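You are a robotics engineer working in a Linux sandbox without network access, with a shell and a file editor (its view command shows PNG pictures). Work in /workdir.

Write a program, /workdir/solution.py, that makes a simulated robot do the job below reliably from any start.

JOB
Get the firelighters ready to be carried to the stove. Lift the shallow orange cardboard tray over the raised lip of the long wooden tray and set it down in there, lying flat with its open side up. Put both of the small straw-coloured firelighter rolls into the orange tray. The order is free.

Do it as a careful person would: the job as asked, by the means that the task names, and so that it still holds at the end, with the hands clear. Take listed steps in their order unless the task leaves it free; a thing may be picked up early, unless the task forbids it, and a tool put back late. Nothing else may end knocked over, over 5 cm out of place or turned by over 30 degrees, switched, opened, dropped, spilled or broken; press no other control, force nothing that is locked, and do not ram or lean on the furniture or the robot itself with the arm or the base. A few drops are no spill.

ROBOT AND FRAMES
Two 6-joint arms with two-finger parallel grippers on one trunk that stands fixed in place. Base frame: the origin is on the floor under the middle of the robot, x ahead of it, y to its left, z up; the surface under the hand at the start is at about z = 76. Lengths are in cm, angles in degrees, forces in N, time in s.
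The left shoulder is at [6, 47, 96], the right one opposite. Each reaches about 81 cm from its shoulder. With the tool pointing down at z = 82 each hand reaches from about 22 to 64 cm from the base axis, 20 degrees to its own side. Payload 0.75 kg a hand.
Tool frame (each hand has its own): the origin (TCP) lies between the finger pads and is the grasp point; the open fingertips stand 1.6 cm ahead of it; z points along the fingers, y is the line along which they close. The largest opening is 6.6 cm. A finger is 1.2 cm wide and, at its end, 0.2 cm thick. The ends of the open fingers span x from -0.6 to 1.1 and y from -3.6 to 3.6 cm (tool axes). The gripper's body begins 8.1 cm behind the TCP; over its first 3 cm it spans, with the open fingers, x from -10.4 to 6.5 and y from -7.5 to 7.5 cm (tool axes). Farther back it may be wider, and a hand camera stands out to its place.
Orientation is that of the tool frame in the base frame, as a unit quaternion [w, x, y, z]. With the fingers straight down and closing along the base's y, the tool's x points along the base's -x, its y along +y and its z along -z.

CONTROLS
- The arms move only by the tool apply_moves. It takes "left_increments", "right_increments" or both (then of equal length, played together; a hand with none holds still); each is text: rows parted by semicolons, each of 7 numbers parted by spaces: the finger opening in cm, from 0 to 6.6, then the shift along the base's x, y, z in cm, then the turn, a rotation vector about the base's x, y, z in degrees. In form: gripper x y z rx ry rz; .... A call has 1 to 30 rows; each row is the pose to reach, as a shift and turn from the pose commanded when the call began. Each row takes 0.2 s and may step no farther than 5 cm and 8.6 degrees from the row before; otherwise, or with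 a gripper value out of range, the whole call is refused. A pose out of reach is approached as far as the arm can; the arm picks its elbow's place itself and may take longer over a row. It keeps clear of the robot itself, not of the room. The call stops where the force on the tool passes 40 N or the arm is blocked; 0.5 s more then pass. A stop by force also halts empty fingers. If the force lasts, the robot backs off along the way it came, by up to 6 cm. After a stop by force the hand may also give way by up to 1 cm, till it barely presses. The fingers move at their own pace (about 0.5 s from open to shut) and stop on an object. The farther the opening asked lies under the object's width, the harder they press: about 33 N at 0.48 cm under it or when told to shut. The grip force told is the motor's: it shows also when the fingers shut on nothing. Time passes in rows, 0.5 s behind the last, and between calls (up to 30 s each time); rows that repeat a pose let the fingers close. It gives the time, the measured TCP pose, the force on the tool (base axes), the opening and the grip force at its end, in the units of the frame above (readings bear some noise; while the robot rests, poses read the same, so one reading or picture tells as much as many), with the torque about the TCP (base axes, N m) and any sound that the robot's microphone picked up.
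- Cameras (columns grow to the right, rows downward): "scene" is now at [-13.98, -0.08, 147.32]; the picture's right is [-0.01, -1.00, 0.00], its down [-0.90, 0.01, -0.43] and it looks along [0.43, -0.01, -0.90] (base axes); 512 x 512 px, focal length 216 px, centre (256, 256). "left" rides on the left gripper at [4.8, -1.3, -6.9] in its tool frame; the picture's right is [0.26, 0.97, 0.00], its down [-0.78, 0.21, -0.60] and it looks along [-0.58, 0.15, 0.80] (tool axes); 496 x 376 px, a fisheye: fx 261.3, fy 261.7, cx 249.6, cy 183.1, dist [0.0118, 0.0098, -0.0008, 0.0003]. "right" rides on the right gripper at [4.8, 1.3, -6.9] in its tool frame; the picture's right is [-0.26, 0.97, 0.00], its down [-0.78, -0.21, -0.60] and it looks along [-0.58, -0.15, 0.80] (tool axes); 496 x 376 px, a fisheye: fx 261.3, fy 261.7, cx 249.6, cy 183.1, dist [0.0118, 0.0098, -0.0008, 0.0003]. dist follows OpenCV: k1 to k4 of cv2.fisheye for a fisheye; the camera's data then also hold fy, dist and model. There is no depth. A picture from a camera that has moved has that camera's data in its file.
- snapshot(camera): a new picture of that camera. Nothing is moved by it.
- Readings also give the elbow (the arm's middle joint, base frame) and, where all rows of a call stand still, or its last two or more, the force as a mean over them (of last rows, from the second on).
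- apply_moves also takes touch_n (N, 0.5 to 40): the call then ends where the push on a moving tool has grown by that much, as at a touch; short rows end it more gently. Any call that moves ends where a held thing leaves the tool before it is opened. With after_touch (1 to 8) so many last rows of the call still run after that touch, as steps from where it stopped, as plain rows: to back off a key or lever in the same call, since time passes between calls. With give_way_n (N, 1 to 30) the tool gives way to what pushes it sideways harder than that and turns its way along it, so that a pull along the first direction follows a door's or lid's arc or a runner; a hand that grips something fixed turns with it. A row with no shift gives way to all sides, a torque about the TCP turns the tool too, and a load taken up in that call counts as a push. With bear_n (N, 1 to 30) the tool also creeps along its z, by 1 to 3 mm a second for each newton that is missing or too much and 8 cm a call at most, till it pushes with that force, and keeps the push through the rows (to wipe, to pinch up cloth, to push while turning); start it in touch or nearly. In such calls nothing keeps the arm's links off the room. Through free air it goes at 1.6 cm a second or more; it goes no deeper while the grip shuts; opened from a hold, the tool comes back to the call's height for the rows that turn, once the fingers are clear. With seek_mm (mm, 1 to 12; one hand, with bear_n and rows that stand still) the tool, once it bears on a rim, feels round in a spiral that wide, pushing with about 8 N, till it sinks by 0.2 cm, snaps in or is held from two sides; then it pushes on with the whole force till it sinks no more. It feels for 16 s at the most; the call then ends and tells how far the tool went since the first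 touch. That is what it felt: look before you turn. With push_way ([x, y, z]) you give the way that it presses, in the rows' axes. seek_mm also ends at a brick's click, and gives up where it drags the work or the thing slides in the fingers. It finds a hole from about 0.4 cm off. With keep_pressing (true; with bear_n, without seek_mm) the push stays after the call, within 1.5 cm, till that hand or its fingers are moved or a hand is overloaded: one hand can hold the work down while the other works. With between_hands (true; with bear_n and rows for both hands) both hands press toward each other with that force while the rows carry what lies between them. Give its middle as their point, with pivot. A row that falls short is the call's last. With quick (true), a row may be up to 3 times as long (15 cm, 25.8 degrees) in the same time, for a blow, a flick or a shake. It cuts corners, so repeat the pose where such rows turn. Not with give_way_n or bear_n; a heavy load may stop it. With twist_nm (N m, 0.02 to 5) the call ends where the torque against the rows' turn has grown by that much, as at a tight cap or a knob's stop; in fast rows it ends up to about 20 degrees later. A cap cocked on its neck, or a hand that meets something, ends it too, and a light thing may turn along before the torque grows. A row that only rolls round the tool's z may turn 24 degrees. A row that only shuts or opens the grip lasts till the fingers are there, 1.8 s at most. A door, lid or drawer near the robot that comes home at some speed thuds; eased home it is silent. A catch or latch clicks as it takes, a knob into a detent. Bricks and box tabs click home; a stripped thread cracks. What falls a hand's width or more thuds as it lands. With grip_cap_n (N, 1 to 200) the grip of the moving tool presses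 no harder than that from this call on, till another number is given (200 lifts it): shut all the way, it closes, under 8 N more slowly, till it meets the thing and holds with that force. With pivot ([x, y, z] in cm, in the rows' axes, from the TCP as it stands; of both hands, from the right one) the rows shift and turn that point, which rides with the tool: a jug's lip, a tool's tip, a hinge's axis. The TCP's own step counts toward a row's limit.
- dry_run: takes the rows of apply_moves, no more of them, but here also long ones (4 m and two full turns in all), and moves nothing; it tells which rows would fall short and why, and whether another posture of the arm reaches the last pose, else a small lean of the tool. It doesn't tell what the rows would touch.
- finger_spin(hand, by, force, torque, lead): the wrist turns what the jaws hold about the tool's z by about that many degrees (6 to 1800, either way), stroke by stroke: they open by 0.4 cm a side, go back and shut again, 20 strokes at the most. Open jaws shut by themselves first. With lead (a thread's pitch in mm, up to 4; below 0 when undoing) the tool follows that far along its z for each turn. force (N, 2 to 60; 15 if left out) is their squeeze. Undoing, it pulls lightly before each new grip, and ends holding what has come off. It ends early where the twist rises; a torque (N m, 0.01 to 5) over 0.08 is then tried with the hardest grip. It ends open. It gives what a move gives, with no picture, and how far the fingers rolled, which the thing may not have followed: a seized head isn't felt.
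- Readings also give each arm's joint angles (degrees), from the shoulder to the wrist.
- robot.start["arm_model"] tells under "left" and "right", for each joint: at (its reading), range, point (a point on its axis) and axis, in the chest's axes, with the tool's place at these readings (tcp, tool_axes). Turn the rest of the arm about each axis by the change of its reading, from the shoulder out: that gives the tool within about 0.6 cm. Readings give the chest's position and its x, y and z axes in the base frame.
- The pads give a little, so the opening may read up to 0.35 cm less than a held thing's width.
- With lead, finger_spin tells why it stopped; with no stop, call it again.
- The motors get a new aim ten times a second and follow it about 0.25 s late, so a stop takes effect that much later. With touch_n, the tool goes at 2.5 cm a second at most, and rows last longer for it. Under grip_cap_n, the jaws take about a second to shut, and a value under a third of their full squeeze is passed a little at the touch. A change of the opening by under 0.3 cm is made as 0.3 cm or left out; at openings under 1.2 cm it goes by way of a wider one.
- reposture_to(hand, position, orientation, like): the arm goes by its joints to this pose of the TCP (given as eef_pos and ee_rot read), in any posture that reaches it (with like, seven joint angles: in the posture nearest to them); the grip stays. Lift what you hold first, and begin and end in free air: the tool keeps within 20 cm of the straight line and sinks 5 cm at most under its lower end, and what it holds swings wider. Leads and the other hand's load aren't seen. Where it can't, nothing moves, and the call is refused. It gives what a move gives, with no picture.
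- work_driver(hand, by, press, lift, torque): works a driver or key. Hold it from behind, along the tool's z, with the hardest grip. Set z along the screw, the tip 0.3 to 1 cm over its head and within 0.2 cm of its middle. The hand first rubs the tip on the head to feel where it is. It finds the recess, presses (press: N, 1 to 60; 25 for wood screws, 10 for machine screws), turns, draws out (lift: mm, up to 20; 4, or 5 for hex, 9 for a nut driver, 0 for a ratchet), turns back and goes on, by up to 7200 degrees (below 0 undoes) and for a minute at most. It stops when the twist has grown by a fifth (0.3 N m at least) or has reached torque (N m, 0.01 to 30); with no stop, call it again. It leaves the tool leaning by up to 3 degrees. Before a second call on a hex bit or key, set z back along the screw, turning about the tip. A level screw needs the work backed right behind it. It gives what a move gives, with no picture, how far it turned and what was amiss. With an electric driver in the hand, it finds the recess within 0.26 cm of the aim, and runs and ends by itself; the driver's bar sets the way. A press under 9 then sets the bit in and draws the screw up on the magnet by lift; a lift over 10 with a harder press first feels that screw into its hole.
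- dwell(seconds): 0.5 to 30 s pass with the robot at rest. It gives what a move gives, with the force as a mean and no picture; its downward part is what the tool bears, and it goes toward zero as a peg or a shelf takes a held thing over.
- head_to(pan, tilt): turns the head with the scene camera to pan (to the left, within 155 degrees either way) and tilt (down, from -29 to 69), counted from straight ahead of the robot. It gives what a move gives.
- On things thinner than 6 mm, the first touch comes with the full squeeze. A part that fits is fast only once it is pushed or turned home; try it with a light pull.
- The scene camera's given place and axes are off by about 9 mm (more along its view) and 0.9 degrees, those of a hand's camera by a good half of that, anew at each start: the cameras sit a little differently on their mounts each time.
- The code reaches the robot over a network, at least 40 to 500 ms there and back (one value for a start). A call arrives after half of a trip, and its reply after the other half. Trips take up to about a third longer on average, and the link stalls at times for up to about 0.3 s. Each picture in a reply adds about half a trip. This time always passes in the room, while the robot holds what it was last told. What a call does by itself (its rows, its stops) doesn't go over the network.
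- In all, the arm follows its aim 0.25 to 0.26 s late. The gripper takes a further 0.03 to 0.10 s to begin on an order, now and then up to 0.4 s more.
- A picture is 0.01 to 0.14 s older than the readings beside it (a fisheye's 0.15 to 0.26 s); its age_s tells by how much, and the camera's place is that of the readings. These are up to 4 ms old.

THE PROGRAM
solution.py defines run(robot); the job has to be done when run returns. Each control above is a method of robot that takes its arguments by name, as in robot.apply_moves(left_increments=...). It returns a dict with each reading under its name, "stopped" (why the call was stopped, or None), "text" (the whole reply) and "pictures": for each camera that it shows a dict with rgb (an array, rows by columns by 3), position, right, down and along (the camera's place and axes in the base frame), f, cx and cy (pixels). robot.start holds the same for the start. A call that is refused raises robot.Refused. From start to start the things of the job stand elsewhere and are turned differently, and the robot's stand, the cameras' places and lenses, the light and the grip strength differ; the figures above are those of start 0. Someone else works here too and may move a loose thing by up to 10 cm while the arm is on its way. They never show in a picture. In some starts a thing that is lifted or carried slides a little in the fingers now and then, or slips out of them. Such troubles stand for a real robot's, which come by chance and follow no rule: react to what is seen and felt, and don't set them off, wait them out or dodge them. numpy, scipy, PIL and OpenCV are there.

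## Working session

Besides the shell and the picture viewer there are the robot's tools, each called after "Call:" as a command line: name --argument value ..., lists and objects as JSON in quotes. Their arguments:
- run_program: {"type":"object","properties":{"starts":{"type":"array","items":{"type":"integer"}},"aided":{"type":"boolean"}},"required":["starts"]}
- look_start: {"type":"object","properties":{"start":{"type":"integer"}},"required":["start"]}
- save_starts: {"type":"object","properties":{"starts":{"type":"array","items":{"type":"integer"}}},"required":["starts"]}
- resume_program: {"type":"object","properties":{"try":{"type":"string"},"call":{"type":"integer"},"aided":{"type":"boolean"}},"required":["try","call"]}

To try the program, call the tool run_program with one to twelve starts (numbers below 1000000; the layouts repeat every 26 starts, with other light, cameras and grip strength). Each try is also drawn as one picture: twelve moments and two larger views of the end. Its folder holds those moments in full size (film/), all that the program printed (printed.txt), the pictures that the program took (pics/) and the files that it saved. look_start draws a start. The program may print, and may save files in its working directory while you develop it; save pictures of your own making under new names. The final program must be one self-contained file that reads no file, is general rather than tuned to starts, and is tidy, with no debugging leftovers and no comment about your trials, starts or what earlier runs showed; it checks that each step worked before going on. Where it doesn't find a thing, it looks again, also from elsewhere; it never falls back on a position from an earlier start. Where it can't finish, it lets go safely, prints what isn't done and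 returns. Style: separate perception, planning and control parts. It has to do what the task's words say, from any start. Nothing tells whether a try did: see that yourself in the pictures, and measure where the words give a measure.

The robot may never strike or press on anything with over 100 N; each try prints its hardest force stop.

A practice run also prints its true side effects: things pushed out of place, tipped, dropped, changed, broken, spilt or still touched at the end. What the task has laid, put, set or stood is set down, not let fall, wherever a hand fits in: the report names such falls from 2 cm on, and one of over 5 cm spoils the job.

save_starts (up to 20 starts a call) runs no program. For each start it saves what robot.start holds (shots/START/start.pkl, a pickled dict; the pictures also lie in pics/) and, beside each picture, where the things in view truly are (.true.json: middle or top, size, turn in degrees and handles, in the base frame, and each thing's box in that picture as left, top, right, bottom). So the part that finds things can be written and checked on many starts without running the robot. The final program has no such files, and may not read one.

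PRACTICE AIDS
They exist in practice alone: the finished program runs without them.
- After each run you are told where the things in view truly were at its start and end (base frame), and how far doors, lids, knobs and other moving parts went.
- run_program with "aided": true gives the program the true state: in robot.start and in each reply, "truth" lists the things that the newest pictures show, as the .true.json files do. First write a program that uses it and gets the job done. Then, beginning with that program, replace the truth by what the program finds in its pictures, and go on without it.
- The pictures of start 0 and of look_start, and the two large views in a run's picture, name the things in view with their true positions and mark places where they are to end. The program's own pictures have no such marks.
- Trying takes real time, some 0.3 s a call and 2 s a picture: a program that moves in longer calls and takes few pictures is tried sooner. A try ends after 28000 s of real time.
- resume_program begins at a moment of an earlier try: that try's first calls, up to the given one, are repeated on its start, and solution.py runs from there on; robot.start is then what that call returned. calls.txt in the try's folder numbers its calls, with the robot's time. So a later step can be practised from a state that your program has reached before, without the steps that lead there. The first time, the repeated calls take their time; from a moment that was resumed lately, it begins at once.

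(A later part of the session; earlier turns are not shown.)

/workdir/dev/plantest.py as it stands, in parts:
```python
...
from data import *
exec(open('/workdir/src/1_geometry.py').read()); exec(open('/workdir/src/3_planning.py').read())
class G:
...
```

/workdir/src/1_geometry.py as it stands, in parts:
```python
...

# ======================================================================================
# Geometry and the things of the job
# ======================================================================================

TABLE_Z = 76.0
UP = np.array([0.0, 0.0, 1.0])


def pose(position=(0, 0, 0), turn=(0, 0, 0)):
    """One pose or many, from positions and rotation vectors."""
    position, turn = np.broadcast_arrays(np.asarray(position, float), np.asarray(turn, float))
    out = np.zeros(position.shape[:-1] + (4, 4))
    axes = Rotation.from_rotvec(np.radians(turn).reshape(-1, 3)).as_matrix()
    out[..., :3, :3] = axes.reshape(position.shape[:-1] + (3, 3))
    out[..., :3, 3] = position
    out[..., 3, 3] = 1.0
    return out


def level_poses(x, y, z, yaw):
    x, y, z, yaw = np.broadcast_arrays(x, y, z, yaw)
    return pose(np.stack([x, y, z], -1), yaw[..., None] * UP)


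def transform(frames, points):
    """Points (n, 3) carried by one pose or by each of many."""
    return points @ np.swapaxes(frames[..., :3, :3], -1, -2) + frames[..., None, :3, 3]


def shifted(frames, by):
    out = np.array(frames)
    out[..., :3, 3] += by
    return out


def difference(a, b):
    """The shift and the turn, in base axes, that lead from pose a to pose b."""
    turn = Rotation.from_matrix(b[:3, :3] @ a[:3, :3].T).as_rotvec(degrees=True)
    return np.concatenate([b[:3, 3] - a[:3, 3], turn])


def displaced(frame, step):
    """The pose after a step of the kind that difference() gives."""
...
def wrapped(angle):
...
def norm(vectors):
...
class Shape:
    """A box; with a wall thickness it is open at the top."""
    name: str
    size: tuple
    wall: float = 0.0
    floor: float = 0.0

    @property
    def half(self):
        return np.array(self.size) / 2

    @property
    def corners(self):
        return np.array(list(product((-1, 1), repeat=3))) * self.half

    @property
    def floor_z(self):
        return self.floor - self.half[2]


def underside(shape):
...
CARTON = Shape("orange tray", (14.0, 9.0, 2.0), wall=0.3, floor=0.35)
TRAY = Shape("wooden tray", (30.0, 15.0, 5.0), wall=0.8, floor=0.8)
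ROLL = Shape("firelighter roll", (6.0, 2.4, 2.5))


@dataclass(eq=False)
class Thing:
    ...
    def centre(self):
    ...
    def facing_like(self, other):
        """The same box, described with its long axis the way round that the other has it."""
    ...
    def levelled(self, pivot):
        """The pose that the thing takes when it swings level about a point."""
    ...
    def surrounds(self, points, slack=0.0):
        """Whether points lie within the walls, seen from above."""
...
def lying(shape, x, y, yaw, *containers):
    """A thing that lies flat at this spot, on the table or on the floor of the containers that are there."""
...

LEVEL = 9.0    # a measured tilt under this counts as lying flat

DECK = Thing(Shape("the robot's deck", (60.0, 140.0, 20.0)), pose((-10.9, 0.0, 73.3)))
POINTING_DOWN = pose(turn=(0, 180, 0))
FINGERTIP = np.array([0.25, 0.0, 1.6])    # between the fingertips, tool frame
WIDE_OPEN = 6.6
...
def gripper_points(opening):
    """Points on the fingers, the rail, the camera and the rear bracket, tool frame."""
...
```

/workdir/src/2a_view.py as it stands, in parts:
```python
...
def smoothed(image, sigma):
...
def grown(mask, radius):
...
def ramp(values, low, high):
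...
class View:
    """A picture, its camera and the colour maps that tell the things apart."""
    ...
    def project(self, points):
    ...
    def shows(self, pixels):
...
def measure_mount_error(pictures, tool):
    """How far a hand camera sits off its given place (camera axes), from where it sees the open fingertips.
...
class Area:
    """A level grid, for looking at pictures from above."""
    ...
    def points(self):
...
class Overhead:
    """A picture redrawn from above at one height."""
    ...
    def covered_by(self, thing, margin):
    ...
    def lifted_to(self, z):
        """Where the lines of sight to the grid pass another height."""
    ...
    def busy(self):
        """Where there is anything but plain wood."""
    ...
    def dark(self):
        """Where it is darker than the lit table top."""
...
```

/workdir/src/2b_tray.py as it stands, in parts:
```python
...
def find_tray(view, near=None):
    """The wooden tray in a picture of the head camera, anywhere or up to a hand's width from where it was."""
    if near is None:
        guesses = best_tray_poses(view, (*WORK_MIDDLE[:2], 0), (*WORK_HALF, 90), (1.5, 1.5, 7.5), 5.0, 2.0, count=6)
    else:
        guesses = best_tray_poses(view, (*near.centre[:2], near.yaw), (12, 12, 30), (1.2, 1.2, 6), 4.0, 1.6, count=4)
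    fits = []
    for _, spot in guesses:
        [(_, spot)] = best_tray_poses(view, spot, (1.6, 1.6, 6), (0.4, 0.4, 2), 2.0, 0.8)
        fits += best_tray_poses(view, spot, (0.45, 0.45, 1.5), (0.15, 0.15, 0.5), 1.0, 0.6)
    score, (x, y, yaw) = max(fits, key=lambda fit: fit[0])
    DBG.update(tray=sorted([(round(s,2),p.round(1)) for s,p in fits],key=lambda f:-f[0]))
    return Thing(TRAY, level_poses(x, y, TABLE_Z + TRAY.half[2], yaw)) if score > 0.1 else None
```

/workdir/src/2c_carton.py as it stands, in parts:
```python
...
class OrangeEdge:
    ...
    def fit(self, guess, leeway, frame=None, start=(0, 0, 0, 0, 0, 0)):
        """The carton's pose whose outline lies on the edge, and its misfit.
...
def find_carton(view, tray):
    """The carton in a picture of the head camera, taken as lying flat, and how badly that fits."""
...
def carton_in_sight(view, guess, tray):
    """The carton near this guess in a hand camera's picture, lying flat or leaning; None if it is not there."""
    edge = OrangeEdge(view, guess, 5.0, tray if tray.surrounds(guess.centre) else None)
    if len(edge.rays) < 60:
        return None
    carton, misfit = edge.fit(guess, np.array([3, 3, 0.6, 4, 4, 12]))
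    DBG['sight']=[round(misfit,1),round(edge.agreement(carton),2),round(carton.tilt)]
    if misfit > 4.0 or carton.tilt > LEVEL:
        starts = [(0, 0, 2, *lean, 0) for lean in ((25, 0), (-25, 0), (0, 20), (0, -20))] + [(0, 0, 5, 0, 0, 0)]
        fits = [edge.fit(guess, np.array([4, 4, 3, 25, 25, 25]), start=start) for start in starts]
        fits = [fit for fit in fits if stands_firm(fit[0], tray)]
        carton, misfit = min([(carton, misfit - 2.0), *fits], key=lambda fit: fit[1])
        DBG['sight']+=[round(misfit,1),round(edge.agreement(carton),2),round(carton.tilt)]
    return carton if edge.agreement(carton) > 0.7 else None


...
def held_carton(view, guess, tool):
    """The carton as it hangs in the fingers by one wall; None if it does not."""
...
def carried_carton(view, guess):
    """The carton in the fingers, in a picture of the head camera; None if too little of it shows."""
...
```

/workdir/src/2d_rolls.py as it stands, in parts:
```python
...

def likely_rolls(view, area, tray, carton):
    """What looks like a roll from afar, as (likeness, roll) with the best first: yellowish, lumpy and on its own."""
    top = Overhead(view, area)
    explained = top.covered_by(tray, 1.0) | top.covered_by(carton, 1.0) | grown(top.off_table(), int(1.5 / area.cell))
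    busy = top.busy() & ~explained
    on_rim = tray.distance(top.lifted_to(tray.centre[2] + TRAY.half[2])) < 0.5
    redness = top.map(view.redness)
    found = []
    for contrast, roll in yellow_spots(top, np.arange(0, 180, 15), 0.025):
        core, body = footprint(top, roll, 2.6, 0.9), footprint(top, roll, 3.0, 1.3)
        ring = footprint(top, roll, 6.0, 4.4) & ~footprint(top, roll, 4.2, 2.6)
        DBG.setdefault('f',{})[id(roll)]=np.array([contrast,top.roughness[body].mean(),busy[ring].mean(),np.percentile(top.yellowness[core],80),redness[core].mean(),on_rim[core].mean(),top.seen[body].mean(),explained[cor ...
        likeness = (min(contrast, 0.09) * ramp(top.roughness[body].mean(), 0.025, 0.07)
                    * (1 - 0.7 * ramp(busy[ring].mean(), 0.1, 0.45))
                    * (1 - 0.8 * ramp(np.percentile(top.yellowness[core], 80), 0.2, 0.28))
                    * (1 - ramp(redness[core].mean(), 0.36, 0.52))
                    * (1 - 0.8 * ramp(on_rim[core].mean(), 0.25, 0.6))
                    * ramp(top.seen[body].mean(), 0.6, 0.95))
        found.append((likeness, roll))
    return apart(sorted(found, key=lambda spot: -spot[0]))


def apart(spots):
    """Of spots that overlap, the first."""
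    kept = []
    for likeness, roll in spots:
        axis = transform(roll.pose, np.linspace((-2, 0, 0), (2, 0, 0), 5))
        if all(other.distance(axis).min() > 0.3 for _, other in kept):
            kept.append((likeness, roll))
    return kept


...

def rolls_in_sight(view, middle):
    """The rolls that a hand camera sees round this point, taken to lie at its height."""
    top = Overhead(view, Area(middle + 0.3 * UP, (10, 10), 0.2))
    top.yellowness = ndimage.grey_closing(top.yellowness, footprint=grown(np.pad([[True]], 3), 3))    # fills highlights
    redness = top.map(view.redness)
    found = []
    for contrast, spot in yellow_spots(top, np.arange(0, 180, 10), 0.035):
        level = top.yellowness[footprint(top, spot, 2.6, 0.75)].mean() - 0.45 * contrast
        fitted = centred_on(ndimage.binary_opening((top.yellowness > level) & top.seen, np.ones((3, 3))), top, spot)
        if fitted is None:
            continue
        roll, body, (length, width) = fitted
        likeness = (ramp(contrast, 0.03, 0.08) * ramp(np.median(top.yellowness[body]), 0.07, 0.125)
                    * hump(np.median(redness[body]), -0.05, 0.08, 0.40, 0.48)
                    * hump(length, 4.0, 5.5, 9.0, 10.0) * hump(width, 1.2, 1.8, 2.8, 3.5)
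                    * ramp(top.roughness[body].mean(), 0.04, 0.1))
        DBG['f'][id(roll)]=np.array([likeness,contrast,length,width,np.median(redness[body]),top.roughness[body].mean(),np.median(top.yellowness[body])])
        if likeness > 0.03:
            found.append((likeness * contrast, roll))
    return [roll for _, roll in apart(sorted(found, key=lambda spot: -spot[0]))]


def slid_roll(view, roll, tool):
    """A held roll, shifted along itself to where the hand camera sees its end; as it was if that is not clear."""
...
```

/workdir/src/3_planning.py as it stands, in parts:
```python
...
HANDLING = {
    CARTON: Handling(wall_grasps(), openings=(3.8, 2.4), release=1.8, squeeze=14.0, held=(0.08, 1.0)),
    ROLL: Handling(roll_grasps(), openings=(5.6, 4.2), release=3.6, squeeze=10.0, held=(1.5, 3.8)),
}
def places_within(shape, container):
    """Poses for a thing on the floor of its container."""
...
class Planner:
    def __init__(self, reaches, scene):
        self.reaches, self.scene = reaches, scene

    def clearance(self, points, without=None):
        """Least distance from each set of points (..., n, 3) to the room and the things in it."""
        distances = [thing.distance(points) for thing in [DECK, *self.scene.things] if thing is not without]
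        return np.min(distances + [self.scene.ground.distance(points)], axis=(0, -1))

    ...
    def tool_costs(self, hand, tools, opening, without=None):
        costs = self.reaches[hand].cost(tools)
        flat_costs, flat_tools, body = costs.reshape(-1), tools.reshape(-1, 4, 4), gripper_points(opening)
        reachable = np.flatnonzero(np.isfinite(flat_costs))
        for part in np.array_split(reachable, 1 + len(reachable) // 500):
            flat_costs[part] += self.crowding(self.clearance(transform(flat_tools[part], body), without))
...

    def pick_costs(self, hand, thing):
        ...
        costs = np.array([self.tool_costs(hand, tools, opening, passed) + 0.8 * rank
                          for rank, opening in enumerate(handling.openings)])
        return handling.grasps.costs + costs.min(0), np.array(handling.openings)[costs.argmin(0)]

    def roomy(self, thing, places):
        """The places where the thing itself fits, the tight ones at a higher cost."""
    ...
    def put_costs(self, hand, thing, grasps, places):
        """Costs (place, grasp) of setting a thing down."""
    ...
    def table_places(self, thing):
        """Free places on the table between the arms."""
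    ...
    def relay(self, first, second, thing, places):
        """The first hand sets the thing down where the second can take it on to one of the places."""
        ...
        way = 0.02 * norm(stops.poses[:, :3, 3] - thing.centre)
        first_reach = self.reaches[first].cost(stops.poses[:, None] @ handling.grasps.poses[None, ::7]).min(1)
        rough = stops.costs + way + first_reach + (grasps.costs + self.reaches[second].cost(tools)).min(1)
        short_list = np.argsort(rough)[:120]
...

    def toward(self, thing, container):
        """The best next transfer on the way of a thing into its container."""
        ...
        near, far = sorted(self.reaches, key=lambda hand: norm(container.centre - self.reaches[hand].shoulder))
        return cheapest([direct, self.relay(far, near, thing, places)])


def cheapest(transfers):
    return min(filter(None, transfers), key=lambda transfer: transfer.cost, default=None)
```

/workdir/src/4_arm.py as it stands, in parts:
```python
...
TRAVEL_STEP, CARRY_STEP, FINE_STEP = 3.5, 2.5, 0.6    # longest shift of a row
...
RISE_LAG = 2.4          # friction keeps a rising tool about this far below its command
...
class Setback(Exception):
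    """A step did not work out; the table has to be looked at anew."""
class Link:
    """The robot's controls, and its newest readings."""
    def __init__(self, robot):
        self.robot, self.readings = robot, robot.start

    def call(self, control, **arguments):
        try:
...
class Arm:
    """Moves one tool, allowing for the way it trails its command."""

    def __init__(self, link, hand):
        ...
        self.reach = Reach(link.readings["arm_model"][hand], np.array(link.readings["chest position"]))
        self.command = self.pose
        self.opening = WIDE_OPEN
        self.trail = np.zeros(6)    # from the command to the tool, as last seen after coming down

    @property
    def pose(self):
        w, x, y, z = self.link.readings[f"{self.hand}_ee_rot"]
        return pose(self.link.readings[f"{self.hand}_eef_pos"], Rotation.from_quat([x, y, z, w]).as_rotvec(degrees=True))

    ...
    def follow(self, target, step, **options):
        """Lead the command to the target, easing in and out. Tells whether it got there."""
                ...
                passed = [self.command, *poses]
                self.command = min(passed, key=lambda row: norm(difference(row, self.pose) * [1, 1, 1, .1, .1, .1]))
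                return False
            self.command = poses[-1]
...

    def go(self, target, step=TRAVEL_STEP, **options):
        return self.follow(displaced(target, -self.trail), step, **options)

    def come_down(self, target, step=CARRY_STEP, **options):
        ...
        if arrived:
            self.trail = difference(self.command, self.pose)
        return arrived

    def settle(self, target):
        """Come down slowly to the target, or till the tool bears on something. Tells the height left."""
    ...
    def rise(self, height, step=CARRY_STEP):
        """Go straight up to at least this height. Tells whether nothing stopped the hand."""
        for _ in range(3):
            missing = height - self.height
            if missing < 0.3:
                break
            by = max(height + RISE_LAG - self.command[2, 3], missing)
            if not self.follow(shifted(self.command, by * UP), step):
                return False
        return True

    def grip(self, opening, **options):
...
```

View /workdir/v/a.png

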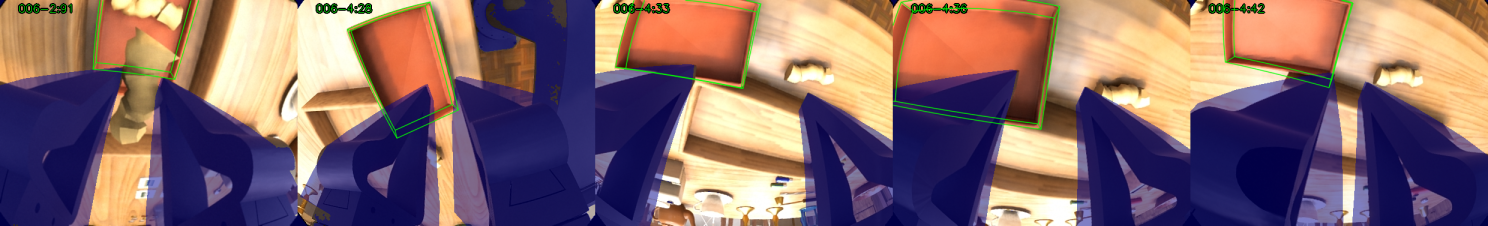

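```bash
cd /workdir && python - <<'E'
def sub(p,*pairs):
    s=open(p).read()
    for a,b in pairs:
        assert s.count(a)==1,(p,a,s.count(a))
        s=s.replace(a,b)
    open(p,'w').write(s)
sub('src/1_geometry.py',('LEVEL = 9.0 ','LEVEL = 12.0 '))
sub('src/2c_carton.py',('''        carton, misfit = min([(carton, misfit - 2.0), *fits], key=lambda fit: fit[1])
        DBG['sight']''','''        carton, misfit = min([(carton, misfit - 3.0), *fits], key=lambda fit: fit[1])
        DBG['sight']'''))
sub('src/2b_tray.py',('if score > 0.1 else','if score > 0.33 else'),
('''    score, (x, y, yaw) = max(fits, key=lambda fit: fit[0])
''','''    score, (x, y, yaw) = max(fits, key=lambda fit: fit[0])
'''))
sub('src/2d_rolls.py',
('''def likely_rolls(view, area, tray, carton):
    """What looks like a roll from afar, as (likeness, roll) with the best first: yellowish, lumpy and on its own."""
    top = Overhead(view, area)
''','''def off_rim(top, tray, part):
    """A factor that doubts a spot on the wooden tray's rim, which is pale and narrow too."""
    on_rim = tray.distance(top.lifted_to(tray.centre[2] + TRAY.half[2])[part]) < 0.5
    return 1 - 0.8 * ramp(on_rim.mean(), 0.25, 0.6)


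def likely_rolls(view, tray, carton):
    """What looks like a roll from afar, as (likeness, roll): yellowish, lumpy and on its own."""
    top = Overhead(view, Area(WORK_MIDDLE + 1.4 * UP, WORK_HALF, 0.4))
'''),
('grown(top.off_table(), int(1.5 / area.cell))','grown(top.off_table(), 3)'),
('''    on_rim = tray.distance(top.lifted_to(tray.centre[2] + TRAY.half[2])) < 0.5
''',''),
('''        DBG.setdefault('f',{})[id(roll)]=np.array([contrast,top.roughness[body].mean(),busy[ring].mean(),np.percentile(top.yellowness[core],80),redness[core].mean(),on_rim[core].mean(),top.seen[body].mean(),explained[core].mean()])
''',''),
('''                    * (1 - 0.8 * ramp(on_rim[core].mean(), 0.25, 0.6))
                    * ramp(top.seen[body].mean(), 0.6, 0.95))
        found.append((likeness, roll))
    return apart(sorted(found, key=lambda spot: -spot[0]))
''','''                    * ramp(top.seen[body].mean(), 0.6, 0.95) * off_rim(top, tray, core))
        found.append((likeness, lying(ROLL, *roll.centre[:2], roll.yaw, tray)))
    return found
'''),
('''def apart(spots):
    """Of spots that overlap, the first."""
    kept = []
    for likeness, roll in spots:
        axis = transform(roll.pose, np.linspace((-2, 0, 0), (2, 0, 0), 5))
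        if all(other.distance(axis).min() > 0.3 for _, other in kept):
            kept.append((likeness, roll))
    return kept
''','''def best_first(spots):
    return [roll for _, roll in sorted(spots, key=lambda spot: -spot[0])]


def apart(rolls):
    """Of rolls that overlap, the first."""
    kept = []
    for roll in rolls:
        axis = transform(roll.pose, np.linspace((-2, 0, 0), (2, 0, 0), 5)) * (1, 1, 0)
        if all(other.distance(axis).min() > 0.3 for other in kept):
            kept.append(roll)
    return kept
'''),
('''def rolls_in_sight(view, middle):
    """The rolls that a hand camera sees round this point, taken to lie at its height."""
    top = Overhead(view, Area(middle + 0.3 * UP, (10, 10), 0.2))
''','''def rolls_in_sight(view, middle, tray):
    """The rolls that a hand camera sees round this point, taken to lie at its height; the clearest first."""
    top = Overhead(view, Area(middle + 0.3 * UP, (11, 11), 0.2))
'''),
('''                    * ramp(top.roughness[body].mean(), 0.04, 0.1))
        DBG['f'][id(roll)]=np.array([likeness,contrast,length,width,np.median(redness[body]),top.roughness[body].mean(),np.median(top.yellowness[body])])
        if likeness > 0.03:
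            found.append((likeness * contrast, roll))
    return [roll for _, roll in apart(sorted(found, key=lambda spot: -spot[0]))]
''','''                    * ramp(top.roughness[body].mean(), 0.04, 0.1)
                    * max(off_rim(top, tray, body), ramp(contrast, 0.1, 0.14)))
        DBG.setdefault('f',[]).append((roll.centre[:2],np.array([likeness,contrast,length,width,np.median(redness[body]),top.roughness[body].mean(),np.median(top.yellowness[body])])))
        if likeness > 0.3:
            found.append((likeness * contrast, Thing(ROLL, shifted(roll.pose, -0.3 * UP), measured=True)))
    return apart(best_first(found))
'''))
open('src/2e_ground.py','w').write('''

# ======================================================================================
# Perception: free table, and other things that stand on it
# ======================================================================================

class Ground:
    """Where the table is bare, and where strange things may rise from it."""
    CELL = 0.5
    HEIGHTS = 26        # layers of 1 cm
    HEADROOM = 3        # a thing's lit top is not part of its dark side

    def __init__(self, view, things):
        top = Overhead(view, Area(WORK_MIDDLE + (6, 0, 0), np.add(WORK_HALF, (8, 8)), self.CELL))
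        self.origin = top.points[0, 0]
        ours = np.any([top.covered_by(thing, 1.6) for thing in things], axis=0)
        off_table = top.off_table()

        warmth = top.map(view.warmth)
        strange = top.busy() | top.dark() | (smoothed(warmth, 3.0) - warmth > 0.06)
        plain = ~ndimage.binary_opening(strange, np.ones((2, 2)))
        self.bare = ndimage.distance_transform_edt((plain | ours) & ~off_table) * self.CELL

        sides = ndimage.binary_opening(top.dark() & ~ours & ~grown(off_table, 3), np.ones((6, 6)))
        sides = ndimage.binary_closing(sides, np.ones((7, 3)))
        standing, layers = sides, []
        for height in range(self.HEIGHTS):
            rays = top.points + max(height - self.HEADROOM, 0) * UP - view.eye
            behind = view.eye + rays * (TABLE_Z - view.eye[2]) / rays[..., 2:]
            standing = standing & (self.look_up(sides.astype(float), behind) > 0.5)
            layers.append(ndimage.maximum_filter1d(standing, 17, axis=0, origin=8, mode="constant"))
        solid = np.stack(layers, -1)
        DBG['heights']=solid.sum(-1); DBG['top']=top
        self.space = (ndimage.distance_transform_edt(~solid, (self.CELL, self.CELL, 1.0)) if solid.any()
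                      else np.full(solid.shape, 99.0))

    def look_up(self, grid, points):
        where = (points - self.origin) / (self.CELL, self.CELL, 1.0)
        return ndimage.map_coordinates(grid, np.moveaxis(where, -1, 0)[:grid.ndim], order=1, mode="nearest")

    def room(self, points):
        """How much bare table there is round these points."""
        return self.look_up(self.bare, points)

    def distance(self, points):
        """How far points are from the tall strange things."""
        return self.look_up(self.space, points)
''')
open('src/2f_scene.py','w').write('''

# ======================================================================================
# Perception: what is where
# ======================================================================================

ROLL_COUNT = 2


class Scene:
    """The things of the job, as the head camera places them, with what the hand cameras have added."""

    def __init__(self):
        self.tray = self.carton = self.ground = None
        self.packed = []            # rolls seen lying in the carton
        self.loose = []             # where the other rolls most likely are
        self.doubted = []           # spots where a close look showed no roll
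        self.disturbed = False      # something was handled since the last close look at the carton

    @property
    def things(self):
        return [self.tray, self.carton, *self.packed, *self.loose]

    @property
    def carton_at_tray(self):
        outline = transform(self.carton.pose, underside(CARTON))
        return self.tray.surrounds(outline, TRAY.wall + 1.0).any()

    @property
    def carton_seated(self):
        """Whether the carton lies flat on the floor of the wooden tray."""
        low = self.carton.centre[2] < self.tray.centre[2] + 1.0
        return low and self.carton.tilt < LEVEL and self.tray.surrounds(self.carton.corners, 1.3).all()

    @property
    def left_to_do(self):
        missing = ROLL_COUNT - len(self.packed)
        return ([] if self.carton_seated else ["the orange tray does not lie flat in the wooden tray"]) + (
            [f"{missing} of the rolls not in the orange tray"] if missing else [])

    def move_carton(self, carton):
        """Take a new pose for the carton; what is in it goes along."""
        if self.carton is None:
            self.carton = carton
            return
        carton = carton.facing_like(self.carton)
        for roll in self.packed:
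            roll.pose = carton.pose @ np.linalg.inv(self.carton.pose) @ roll.pose
        self.carton.pose, self.carton.measured = carton.pose, carton.measured

    def follow_tray(self, view):
        """Find the tray again; a carton in it goes along. Tells whether it has been moved."""
        tray = find_tray(view, self.tray)
        if tray is None:
            return False
        tray = tray.facing_like(self.tray)
        if self.carton_seated:
            self.move_carton(Thing(CARTON, tray.pose @ np.linalg.inv(self.tray.pose) @ self.carton.pose))
        moved = norm(tray.corners - self.tray.corners).max() > 1.8
        self.tray.pose = tray.pose
        return moved

    def survey(self, view):
        """Take in a picture of the whole table. Tells whether it shows the tray and the carton."""
        self.tray = (self.tray and find_tray(view, self.tray)) or find_tray(view)
        if self.tray is None:
            return False
        if self.carton is None or not self.carton.measured or self.carton.tilt < LEVEL and not self.perched:
            carton, misfit = find_carton(view, self.tray)
            if misfit > 60:
                return False
            self.move_carton(carton)

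        spots = [(likeness * 0.25 ** sum(norm(roll.centre - spot) < 2.5 for spot in self.doubted), roll)
                 for likeness, roll in likely_rolls(view, self.tray, self.carton)
                 if not self.carton.surrounds(roll.centre, 1.0)]
        DBG['spots']=sorted([(round(l,3),r.centre[:2].round()) for l,r in spots],key=lambda s:-s[0])[:4]
        known = [roll for roll in self.loose if roll.measured]
        self.set_loose(known + best_first(spot for spot in spots if spot[0] > 0.012))
        self.ground = Ground(view, self.things)
        return True

    @property
    def perched(self):
        return self.carton.centre[2] > self.tray.centre[2] + 1.0

    def set_loose(self, rolls):
        self.loose = apart(rolls)[:ROLL_COUNT - len(self.packed)]

    def sort_rolls(self, view, middle):
        """Take in which rolls a hand camera sees in the carton, and which elsewhere round this point."""
        seen = rolls_in_sight(view, middle, self.tray)
        ends = np.array([(-2.6, 0, 0), (2.6, 0, 0)])
        inside = [roll for roll in seen if self.carton.surrounds(transform(roll.pose, ends), 0.2).all()]
        unseen = [roll for roll in self.packed if not view.shows(view.project(transform(roll.pose, ends))).all()]
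        self.packed = apart(inside + unseen)[:ROLL_COUNT]
        outside = [roll for roll in seen if roll not in inside and view.shows(view.project(transform(roll.pose, ends))).all()]
        self.set_loose(outside + self.loose)


class Cameras:
    """Takes pictures and places them in the scene's frame."""

    def __init__(self, link):
        self.link = link
        self.mount_errors = {}
        self.open_fingers = {hand: [link.readings["pictures"][hand]] for hand in HANDS}

    def head_view(self):
        return View(self.link.picture("scene"))

    def hand_view(self, arm):
        picture = self.link.picture(arm.hand)
        picture = dict(picture, position=picture["position"] - self.link.offset)
        if self.mount_errors.get(arm.hand) is None and arm.gap > WIDE_OPEN - 0.2:
            self.open_fingers[arm.hand].append(picture)
            self.mount_errors[arm.hand] = measure_mount_error(self.open_fingers[arm.hand], arm.pose)
        mount_error = self.mount_errors.get(arm.hand)
        return hand_view(picture, np.zeros(3) if mount_error is None else mount_error, arm.pose, arm.gap)
''')
sub('src/1_geometry.py',('TABLE_Z = 76.0\n','HANDS = ("left", "right")\nTABLE_Z = 76.0\n'))
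sub('src/3_planning.py',
('''    def __init__(self, reaches, scene):
        self.reaches, self.scene = reaches, scene
''','''    """Chooses hands, grasps and places in the scene's frame; the arms' readings lie off it by the offset."""

    def __init__(self, reaches, offset, scene, failed_grasps):
        self.reaches, self.offset, self.scene, self.failed_grasps = reaches, offset, scene, failed_grasps
        self.deck = Thing(DECK.shape, shifted(DECK.pose, -offset))

    def reach_cost(self, hand, tools):
        return self.reaches[hand].cost(shifted(tools, self.offset))
'''),
('for thing in [DECK, *self.scene.things]','for thing in [self.deck, *self.scene.things]'),
('''        costs = self.reaches[hand].cost(tools)
''','''        costs = self.reach_cost(hand, tools)
'''),
('''                          for rank, opening in enumerate(handling.openings)])
''','''                          for rank, opening in enumerate(handling.openings)])
        for failed in self.failed_grasps:
            costs += 1.5 * (norm(tools[:, :3, 3] - failed[:3, 3]) < 2.5) * (tools[:, :3, 0] @ failed[:3, 0] > 0.8)
'''),
('self.reaches[first].cost(stops','self.reach_cost(first, stops'),
('self.reaches[second].cost(tools)','self.reach_cost(second, tools)'),
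('''        return cheapest([direct, self.relay(far, near, thing, places)])
''','''        return cheapest([direct, self.relay(far, near, thing, places)])

    def next_transfer(self):
        """The carton goes first, unless rolls have to be cleared out of its way."""
        scene = self.scene
        transfer = None if scene.carton_seated else self.toward(scene.carton, scene.tray)
        if transfer is None and scene.carton.tilt < LEVEL:
            transfer = cheapest(self.toward(roll, scene.carton) for roll in scene.loose)
        return transfer

    def grasp_holds_good(self, transfer):
        """Whether the planned grasp still has room and reach where the thing is now known to be."""
        thing = transfer.thing
        tool = (thing.pose @ transfer.grasp)[None]
        cost = self.tool_costs(transfer.hand, tool, transfer.opening, None if thing.shape.wall else thing)[0]
        return np.isfinite(cost)

    def other_place(self, transfer):
        """The best place for what the hand holds, now that the scene has changed; None if there is none."""
        thing = transfer.thing
        if transfer.container:
            places = self.roomy(thing, places_within(thing.shape, transfer.container))
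        else:
            places = self.table_places(thing)
            places.costs += 0.2 * norm(places.poses[:, :3, :] - transfer.place[:3, :]).sum(-1)
        costs = self.put_costs(transfer.hand, thing, transfer.grasp[None], places)[:, 0]
        return places.poses[costs.argmin()] if np.isfinite(costs).any() else None

    def carrying_height(self, transfer, tool, load):
        """The lowest height of the tool at which it and its load, in the tool's frame, pass over everything."""
        body = np.concatenate([gripper_points(HANDLING[transfer.thing.shape].release),
                               transform(load, underside(transfer.thing.shape))])
        target = transfer.place @ transfer.grasp
        way = self.reaches[transfer.hand].way(*shifted([tool, target], self.offset), np.linspace(0, 1, 25))
        way = shifted(way, -self.offset - way[:, 2:3, 3] * UP)
        swept = transform(way, body).reshape(-1, 3)
        heights = RIM_Z + 1.7 - swept[:, 2].min() + np.arange(0, 9, 2)
        clearances = np.array([self.clearance(swept + height * UP, transfer.thing) for height in heights])
        return heights[np.argmax(np.minimum(clearances, 1.5))]

    def viewpoint(self, thing, tools):
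        """The hand and the pose from which to look at a thing, given where the tools are now."""
        headings, leans = np.meshgrid(np.arange(0, 360, 15), (0, 10, 20, 30))
        choices = []
        for hand, tool in tools.items():
            axis = np.cross(thing.centre - self.reaches[hand].shoulder, UP)
            poses = (pose(thing.centre, leans.reshape(-1, 1) * axis / norm(axis)) @ pose(turn=headings.reshape(-1, 1) * UP)
                     @ POINTING_DOWN @ pose((0, 0, -13.5)))
            costs = (self.tool_costs(hand, poses, WIDE_OPEN) + (poses[:, :3, 0] @ thing.pose[:3, 0]) ** 2
                     + 0.03 * norm(poses[:, :3, 3] - tool[:3, 3]) + 0.3 * norm(poses[:, :3, 0] - tool[:3, 0]))
            choices.append((costs.min(), hand, poses[costs.argmin()]))
        cost, hand, tool = min(choices, key=lambda choice: choice[0])
        return (hand, tool) if np.isfinite(cost) else None
'''))
sub('src/1_geometry.py',('ROLL = Shape("firelighter roll", (6.0, 2.4, 2.5))\n','ROLL = Shape("firelighter roll", (6.0, 2.4, 2.5))\nRIM_Z = TABLE_Z + TRAY.size[2]\n'))
sub('src/4_arm.py',
('''        self.robot, self.readings = robot, robot.start
''','''        self.robot, self.readings = robot, robot.start
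        self.offset = np.zeros(3)    # from where the head camera places a thing to where the arms find it
'''),
('''    """Moves one tool, allowing for the way it trails its command."""
''','''    """Moves one tool to poses in the scene's frame, allowing for the way it trails its command."""
'''),
('self.command = self.pose\n','self.command = self.reading\n'),
('''    def pose(self):
        w, x''','''    def reading(self):
        w, x'''),
('''    @property
    def height(self):''','''    @property
    def pose(self):
        return shifted(self.reading, -self.link.offset)

    @property
    def height(self):'''),
('''difference(row, self.pose) * [1, 1, 1, .1, .1, .1]))
''','''difference(row, self.reading) * [1, 1, 1, .1, .1, .1]))
                if reply["stopped"] and "touch_n" not in options:
                    raise Setback(f"the {self.hand} hand was stopped: {reply['stopped']}")
'''),
('return self.follow(displaced(target, -self.trail), step, **options)','return self.follow(displaced(shifted(target, self.link.offset), -self.trail), step, **options)'),
('self.trail = difference(self.command, self.pose)','self.trail = difference(self.command, self.reading)'),
('''        """Go straight up to at least this height. Tells whether nothing stopped the hand."""''','''        """Go straight up to at least this height, as far as the arm reaches."""'''),
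('''            if missing < 0.3:
                break
            by = max(height + RISE_LAG - self.command[2, 3], missing)
            if not self.follow(shifted(self.command, by * UP), step):
                return False
        return True
''','''            by = max(height + RISE_LAG - self.command[2, 3], missing)
            if missing < 0.3 or not self.follow(shifted(self.command, by * UP), step):
                break
'''))
open('src/5_job.py','w').write('''

# ======================================================================================
# Control: the job
# ======================================================================================

MAX_ROUNDS = 18
HEAD_POSES = ((0, 55), (0, 66), (18, 50), (-18, 50))
CLEAR_Z = 89.0                  # at this height the hand is clear of the things of the job
FIRST_LOOK, LAST_LOOK = 9.0, 3.3    # heights over a grasp or a place from which the hand checks its aim
MAX_OFFSET, MAX_DRIFT = 5.5, 2.8    # between the head camera and the arms; its change from one look to the next


def parking_pose(hand):
    """Beside the table's middle, out of the head camera's way."""
    return pose((24.0, 38.0 if hand == "left" else -38.0, 103.0)) @ POINTING_DOWN


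def on_target(tool, target, across=0.45, along=0.7):
    error = difference(tool, target)
    x, y, _ = (error[:3] * (1, 1, 0)) @ tool[:3, :3]
    return abs(x) < along and abs(y) < across and abs(error[5]) < 6.0


class Job:
    def __init__(self, robot):
        self.link = Link(robot)
        self.arms = {hand: Arm(self.link, hand) for hand in HANDS}
        self.cameras = Cameras(self.link)
        self.scene = Scene()
        self.failed_grasps = []
        self.registered = False     # whether the link's offset has been measured
        self.head_pose = None
        self.searches = 0

    @property
    def planner(self):
        return Planner({hand: arm.reach for hand, arm in self.arms.items()}, self.link.offset, self.scene, self.failed_grasps)

    def run(self):
        """Tells what is left undone."""
        for _ in range(MAX_ROUNDS):
            try:
                self.withdraw()
                if not self.survey():
                    return ["the wooden tray and the orange tray were not both found"]
                if self.scene.disturbed and self.scene.carton_at_tray:
                    self.inspect()
                elif not self.scene.left_to_do:
                    return []
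                elif transfer := self.planner.next_transfer():
                    self.move(transfer)
                elif not self.search():
                    break
            except Setback as setback:
                print(f"Looking again: {setback}")
        return self.scene.left_to_do or ["the result could not be checked"]

    def withdraw(self):
        """Open the hands and take them out of the way."""
        for arm in self.arms.values():
            if norm(arm.reading[:3, 3] - parking_pose(arm.hand)[:3, 3]) > 4.0:
                arm.rise(CLEAR_Z)
                arm.opening = WIDE_OPEN
                arm.follow(parking_pose(arm.hand), TRAVEL_STEP)

    # ---- looking ----

    def survey(self):
        """Look over the table, from other head poses if something is missing."""
        for head_pose in HEAD_POSES:
            if head_pose != self.head_pose:
                self.link.call("head_to", pan=head_pose[0], tilt=head_pose[1])
                self.head_pose = head_pose
            found = self.scene.survey(self.cameras.head_view())
            note('survey', self)
            if found and len(self.scene.packed + self.scene.loose) >= ROLL_COUNT - self.scene.disturbed:
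                return True
        return found

    def register(self, expected, seen):
        """Take the step from where a thing was expected to where the hand finds it into the offset.

        Tells whether that step was small enough; if not, the thing has been moved.
        """
        step = (seen.centre - expected.centre) * (1, 1, 0)
        if norm(self.link.offset + step) > MAX_OFFSET or self.registered and norm(step) > MAX_DRIFT:
            self.registered = False
            return False
        self.link.offset = self.link.offset + step
        self.registered = True
        seen.pose = shifted(seen.pose, -step)
        return True

    def sight_carton(self, view):
        """Measure the carton with a hand camera. Tells whether it is where it was expected."""
        scene = self.scene
        seen = carton_in_sight(view, scene.carton, scene.tray)
        note('carton', self, seen)
        if seen is None:
            scene.carton.measured = False
            return False
        flat = lying(CARTON, *seen.centre[:2], seen.yaw, scene.tray)
        if seen.tilt < LEVEL and seen.centre[2] < flat.centre[2] + 2.0:
            seen = flat
        was_flat = scene.carton.tilt < LEVEL and not scene.perched
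        in_place = seen is not flat and was_flat or self.register(scene.carton, seen)
        scene.move_carton(replace(seen, measured=True))
        return in_place

    def sight_roll(self, view, roll):
        """Measure a roll with a hand camera. Tells whether it is where it was expected."""
        rolls = [seen for seen in rolls_in_sight(view, roll.centre, self.scene.tray)
                 if all(norm(seen.centre - packed.centre) > 1.5 for packed in self.scene.packed)]
        seen = min(rolls, key=lambda seen: norm(seen.centre - roll.centre), default=None)
        note('roll', self, seen, roll)
        if seen is not None and self.register(roll, seen):
            roll.pose, roll.measured = seen.facing_like(roll).pose, True
            return True
        self.scene.doubted.append(roll.centre)
        roll.measured = False
        return False

    def look_at(self, thing):
        """Bring a hand camera over a thing; gives its view, or None if no hand gets there."""
        choice = self.planner.viewpoint(thing, {hand: arm.pose for hand, arm in self.arms.items()})
        if choice is None:
            return None
        arm, tool = self.arms[choice[0]], choice[1]
        self.withdraw(but=arm)
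        arm.rise(CLEAR_Z)
        arm.opening = WIDE_OPEN
        arm.go(tool)
        return self.cameras.hand_view(arm)

    def inspect(self):
        """See from close by how the carton lies and which rolls are in it."""
        scene = self.scene
        view = self.look_at(scene.carton)
        offset = self.link.offset
        if view is None or not self.sight_carton(view):
            raise Setback("the orange tray is not where it was expected")
        view.eye -= self.link.offset - offset
        if scene.carton.tilt < LEVEL:
            scene.sort_rolls(view, scene.carton.centre + (CARTON.floor_z + ROLL.half[2]) * UP)
        scene.disturbed = False
        note('inspect', self)

    def search(self):
        """Look with the hand cameras where the head camera cannot see. Tells whether that was worth trying."""
        scene = self.scene
        self.searches += 1
        if self.searches > 2:
            return False
        for roll in scene.loose:
            scene.doubted.append(roll.centre)
        scene.loose = []
        self.inspect()
        spots = [scene.tray.centre + side * scene.tray.pose[:3, 0] for side in (-8, 8)]
        spots += [np.array([x, y]) for x, y in product((26, 42), (16, 0, -16))]
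        for x, y, *_ in spots:
            if len(scene.packed + scene.loose) >= ROLL_COUNT:
                break
            spot = lying(ROLL, x, y, 90, scene.tray)
            if view := self.look_at(spot):
                seen = rolls_in_sight(view, spot.centre, scene.tray)
                scene.set_loose(scene.loose + [roll for roll in seen if not scene.carton.surrounds(roll.centre, 1.0)])
        return True

    # ---- handling ----

    def move(self, transfer):
        """Pick a thing up and set it down at its place, or else back where it was."""
        arm, thing = self.arms[transfer.hand], transfer.thing
        note('plan', self, transfer)
        self.come_over(arm, transfer)
        origin = thing.pose
        try:
            self.grasp(arm, transfer)
            self.bring(arm, transfer)
        except Setback:
            if self.holds(arm, thing):
                self.set_down(arm, replace(transfer, place=origin, container=None))
            raise
        finally:
            arm.grip(max(arm.opening, HANDLING[thing.shape].release))
            self.scene.disturbed, thing.measured = True, False
        if thing is self.scene.carton:
            self.scene.move_carton(Thing(CARTON, transfer.place))
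        else:
            self.scene.loose.remove(thing)
        if transfer.container:
            self.inspect()

    def come_over(self, arm, transfer):
        """Bring the fingers just over the grasp, correcting by sight."""
        thing = transfer.thing

        def over(height):
            return shifted(thing.pose @ transfer.grasp, height * UP)

        def sight():
            view = self.cameras.hand_view(arm)
            if not (self.sight_carton(view) if thing.shape is CARTON else self.sight_roll(view, thing)):
                raise Setback(f"the {thing.shape.name} is not where it was expected")

        arm.opening = WIDE_OPEN
        toward_camera = pose((1.5, 0, 0))
        arm.go(over(FIRST_LOOK + 2.5) @ toward_camera)
        arm.come_down(over(FIRST_LOOK) @ toward_camera)
        sight()
        if not self.planner.grasp_holds_good(transfer):
            raise Setback(f"the {thing.shape.name} needs another grasp")
        arm.opening = transfer.opening
        for _ in range(4):
            arm.come_down(over(LAST_LOOK))
            sight()
            note('aim', self, difference(arm.pose, over(LAST_LOOK)))
            if on_target(arm.pose, over(LAST_LOOK)):
                return
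        if not on_target(arm.pose, over(LAST_LOOK), 1.0, 1.5):
            self.failed_grasps.append(over(0))
            raise Setback(f"the hand does not get over the {thing.shape.name}")

    def holds(self, arm, thing):
        least, most = HANDLING[thing.shape].held
        return arm.opening == 0 and least < arm.gap < most

    def grasp(self, arm, transfer):
        thing, handling = transfer.thing, HANDLING[transfer.thing.shape]
        target = thing.pose @ transfer.grasp
        short = arm.settle(target)
        note('settled', self, short)
        if short < 0.7:
            arm.grip(0, grip_cap_n=handling.squeeze)
            if arm.gap > handling.held[1]:    # the fingertips drag on the ground
                arm.rise(arm.height + 0.4)
                arm.grip(0)
        if not self.holds(arm, thing):
            self.failed_grasps.append(target)
            raise Setback(f"the fingers did not get the {thing.shape.name}")
        transfer.grasp = np.linalg.inv(thing.pose) @ shifted(target, (arm.height - target[2, 3]) * UP)

    def load(self, arm, transfer, view=None):
        """Where the held thing is now. Puts the transfer's grasp right if it has slid in the fingers."""
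        shape, tool = transfer.thing.shape, arm.pose
        if not self.holds(arm, transfer.thing):
            raise Setback(f"the {shape.name} has slipped out of the fingers")
        load = Thing(shape, tool @ np.linalg.inv(transfer.grasp))
        if view is None:
            return load
        if shape is ROLL:
            load = slid_roll(view, load, tool)
            transfer.grasp = np.linalg.inv(load.pose) @ tool
        elif seen := held_carton(view, load, tool):
            load = seen
            pinch = transform(tool, FINGERTIP[None] - 0.6 * UP)[0]
            transfer.grasp = np.linalg.inv(load.levelled(pinch)) @ tool
        note('load', self, load, transfer)
        return load

    def carry(self, arm, transfer):
        """Lift the load over everything in its way and take it over its place."""
        load = self.load(arm, transfer)
        for _ in range(3):
            height = self.planner.carrying_height(transfer, arm.pose, np.linalg.inv(arm.pose) @ load.pose)
            if arm.height > height - 0.4:
                break
            arm.rise(height)
            if load.shape is CARTON:
                load = self.load(arm, transfer, self.cameras.hand_view(arm))
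        self.load(arm, transfer)
        target = transfer.place @ transfer.grasp
        arm.go(shifted(target, (max(arm.command[2, 3] + arm.trail[2], height) - target[2, 3]) * UP), CARRY_STEP)

    def sight_place(self, arm, transfer):
        """Measure the load against its container. Gives the load, or None if the container has been moved."""
        scene, container = self.scene, transfer.container
        view = self.cameras.hand_view(arm)
        load = self.load(arm, transfer, view)
        within = np.linalg.inv(container.pose) @ transfer.place if container else None
        if container is scene.carton:
            if not self.sight_carton(view):
                scene.follow_tray(self.cameras.head_view())
                return None
        else:
            head_view = self.cameras.head_view()
            if scene.follow_tray(head_view):
                return None
            seen = carried_carton(head_view, load) if container else None
            note('carried', self, seen, load)
            if seen and self.register(seen, load):
                transfer.grasp = pose(turn=wrapped(load.yaw - seen.yaw) * UP) @ transfer.grasp
        if container:
            transfer.place = container.pose @ within
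        return load
''')
E
```

```text
(no output)
```

```bash
cd /workdir && wc -l src/* && tail -45 src/5_job.py && grep -n "def " src/4_arm.py src/2f_scene.py | cut -c1-110
```

```text
  197 src/1_geometry.py
  177 src/2a_view.py
   62 src/2b_tray.py
  170 src/2c_carton.py
  115 src/2d_rolls.py
   47 src/2e_ground.py
  119 src/2f_scene.py
  293 src/3_planning.py
  119 src/4_arm.py
  296 src/5_job.py
 1595 total
        if shape is ROLL:
            load = slid_roll(view, load, tool)
            transfer.grasp = np.linalg.inv(load.pose) @ tool
        elif seen := held_carton(view, load, tool):
            load = seen
            pinch = transform(tool, FINGERTIP[None] - 0.6 * UP)[0]
            transfer.grasp = np.linalg.inv(load.levelled(pinch)) @ tool
        note('load', self, load, transfer)
        return load

    def carry(self, arm, transfer):
        """Lift the load over everything in its way and take it over its place."""
        load = self.load(arm, transfer)
        for _ in range(3):
            height = self.planner.carrying_height(transfer, arm.pose, np.linalg.inv(arm.pose) @ load.pose)
            if arm.height > height - 0.4:
                break
            arm.rise(height)
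            if load.shape is CARTON:
                load = self.load(arm, transfer, self.cameras.hand_view(arm))
        self.load(arm, transfer)
        target = transfer.place @ transfer.grasp
        arm.go(shifted(target, (max(arm.command[2, 3] + arm.trail[2], height) - target[2, 3]) * UP), CARRY_STEP)

    def sight_place(self, arm, transfer):
        """Measure the load against its container. Gives the load, or None if the container has been moved."""
        scene, container = self.scene, transfer.container
        view = self.cameras.hand_view(arm)
        load = self.load(arm, transfer, view)
        within = np.linalg.inv(container.pose) @ transfer.place if container else None
        if container is scene.carton:
            if not self.sight_carton(view):
                scene.follow_tray(self.cameras.head_view())
                return None
        else:
            head_view = self.cameras.head_view()
            if scene.follow_tray(head_view):
                return None
            seen = carried_carton(head_view, load) if container else None
            note('carried', self, seen, load)
            if seen and self.register(seen, load):
                transfer.grasp = pose(turn=wrapped(load.yaw - seen.yaw) * UP) @ transfer.grasp
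        if container:
            transfer.place = container.pose @ within
        return load
src/4_arm.py:22:    def __init__(self, robot):
src/4_arm.py:26:    def call(self, control, **arguments):
src/4_arm.py:35:    def picture(self, camera):
src/4_arm.py:42:    def __init__(self, link, hand):
src/4_arm.py:50:    def reading(self):
src/4_arm.py:55:    def pose(self):
src/4_arm.py:59:    def height(self):
src/4_arm.py:63:    def gap(self):
src/4_arm.py:67:    def lift_force(self):
src/4_arm.py:70:    def rows(self, poses):
src/4_arm.py:75:    def follow(self, target, step, **options):
src/4_arm.py:93:    def go(self, target, step=TRAVEL_STEP, **options):
src/4_arm.py:96:    def come_down(self, target, step=CARRY_STEP, **options):
src/4_arm.py:102:    def settle(self, target):
src/4_arm.py:109:    def rise(self, height, step=CARRY_STEP):
src/4_arm.py:117:    def grip(self, opening, **options):
src/2f_scene.py:13:    def __init__(self):
src/2f_scene.py:21:    def things(self):
src/2f_scene.py:25:    def carton_at_tray(self):
src/2f_scene.py:30:    def carton_seated(self):
src/2f_scene.py:36:    def left_to_do(self):
src/2f_scene.py:41:    def move_carton(self, carton):
src/2f_scene.py:51:    def follow_tray(self, view):
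src/2f_scene.py:63:    def survey(self, view):
src/2f_scene.py:84:    def perched(self):
src/2f_scene.py:87:    def set_loose(self, rolls):
src/2f_scene.py:90:    def sort_rolls(self, view, middle):
src/2f_scene.py:104:    def __init__(self, link):
src/2f_scene.py:109:    def head_view(self):
src/2f_scene.py:112:    def hand_view(self, arm):
```

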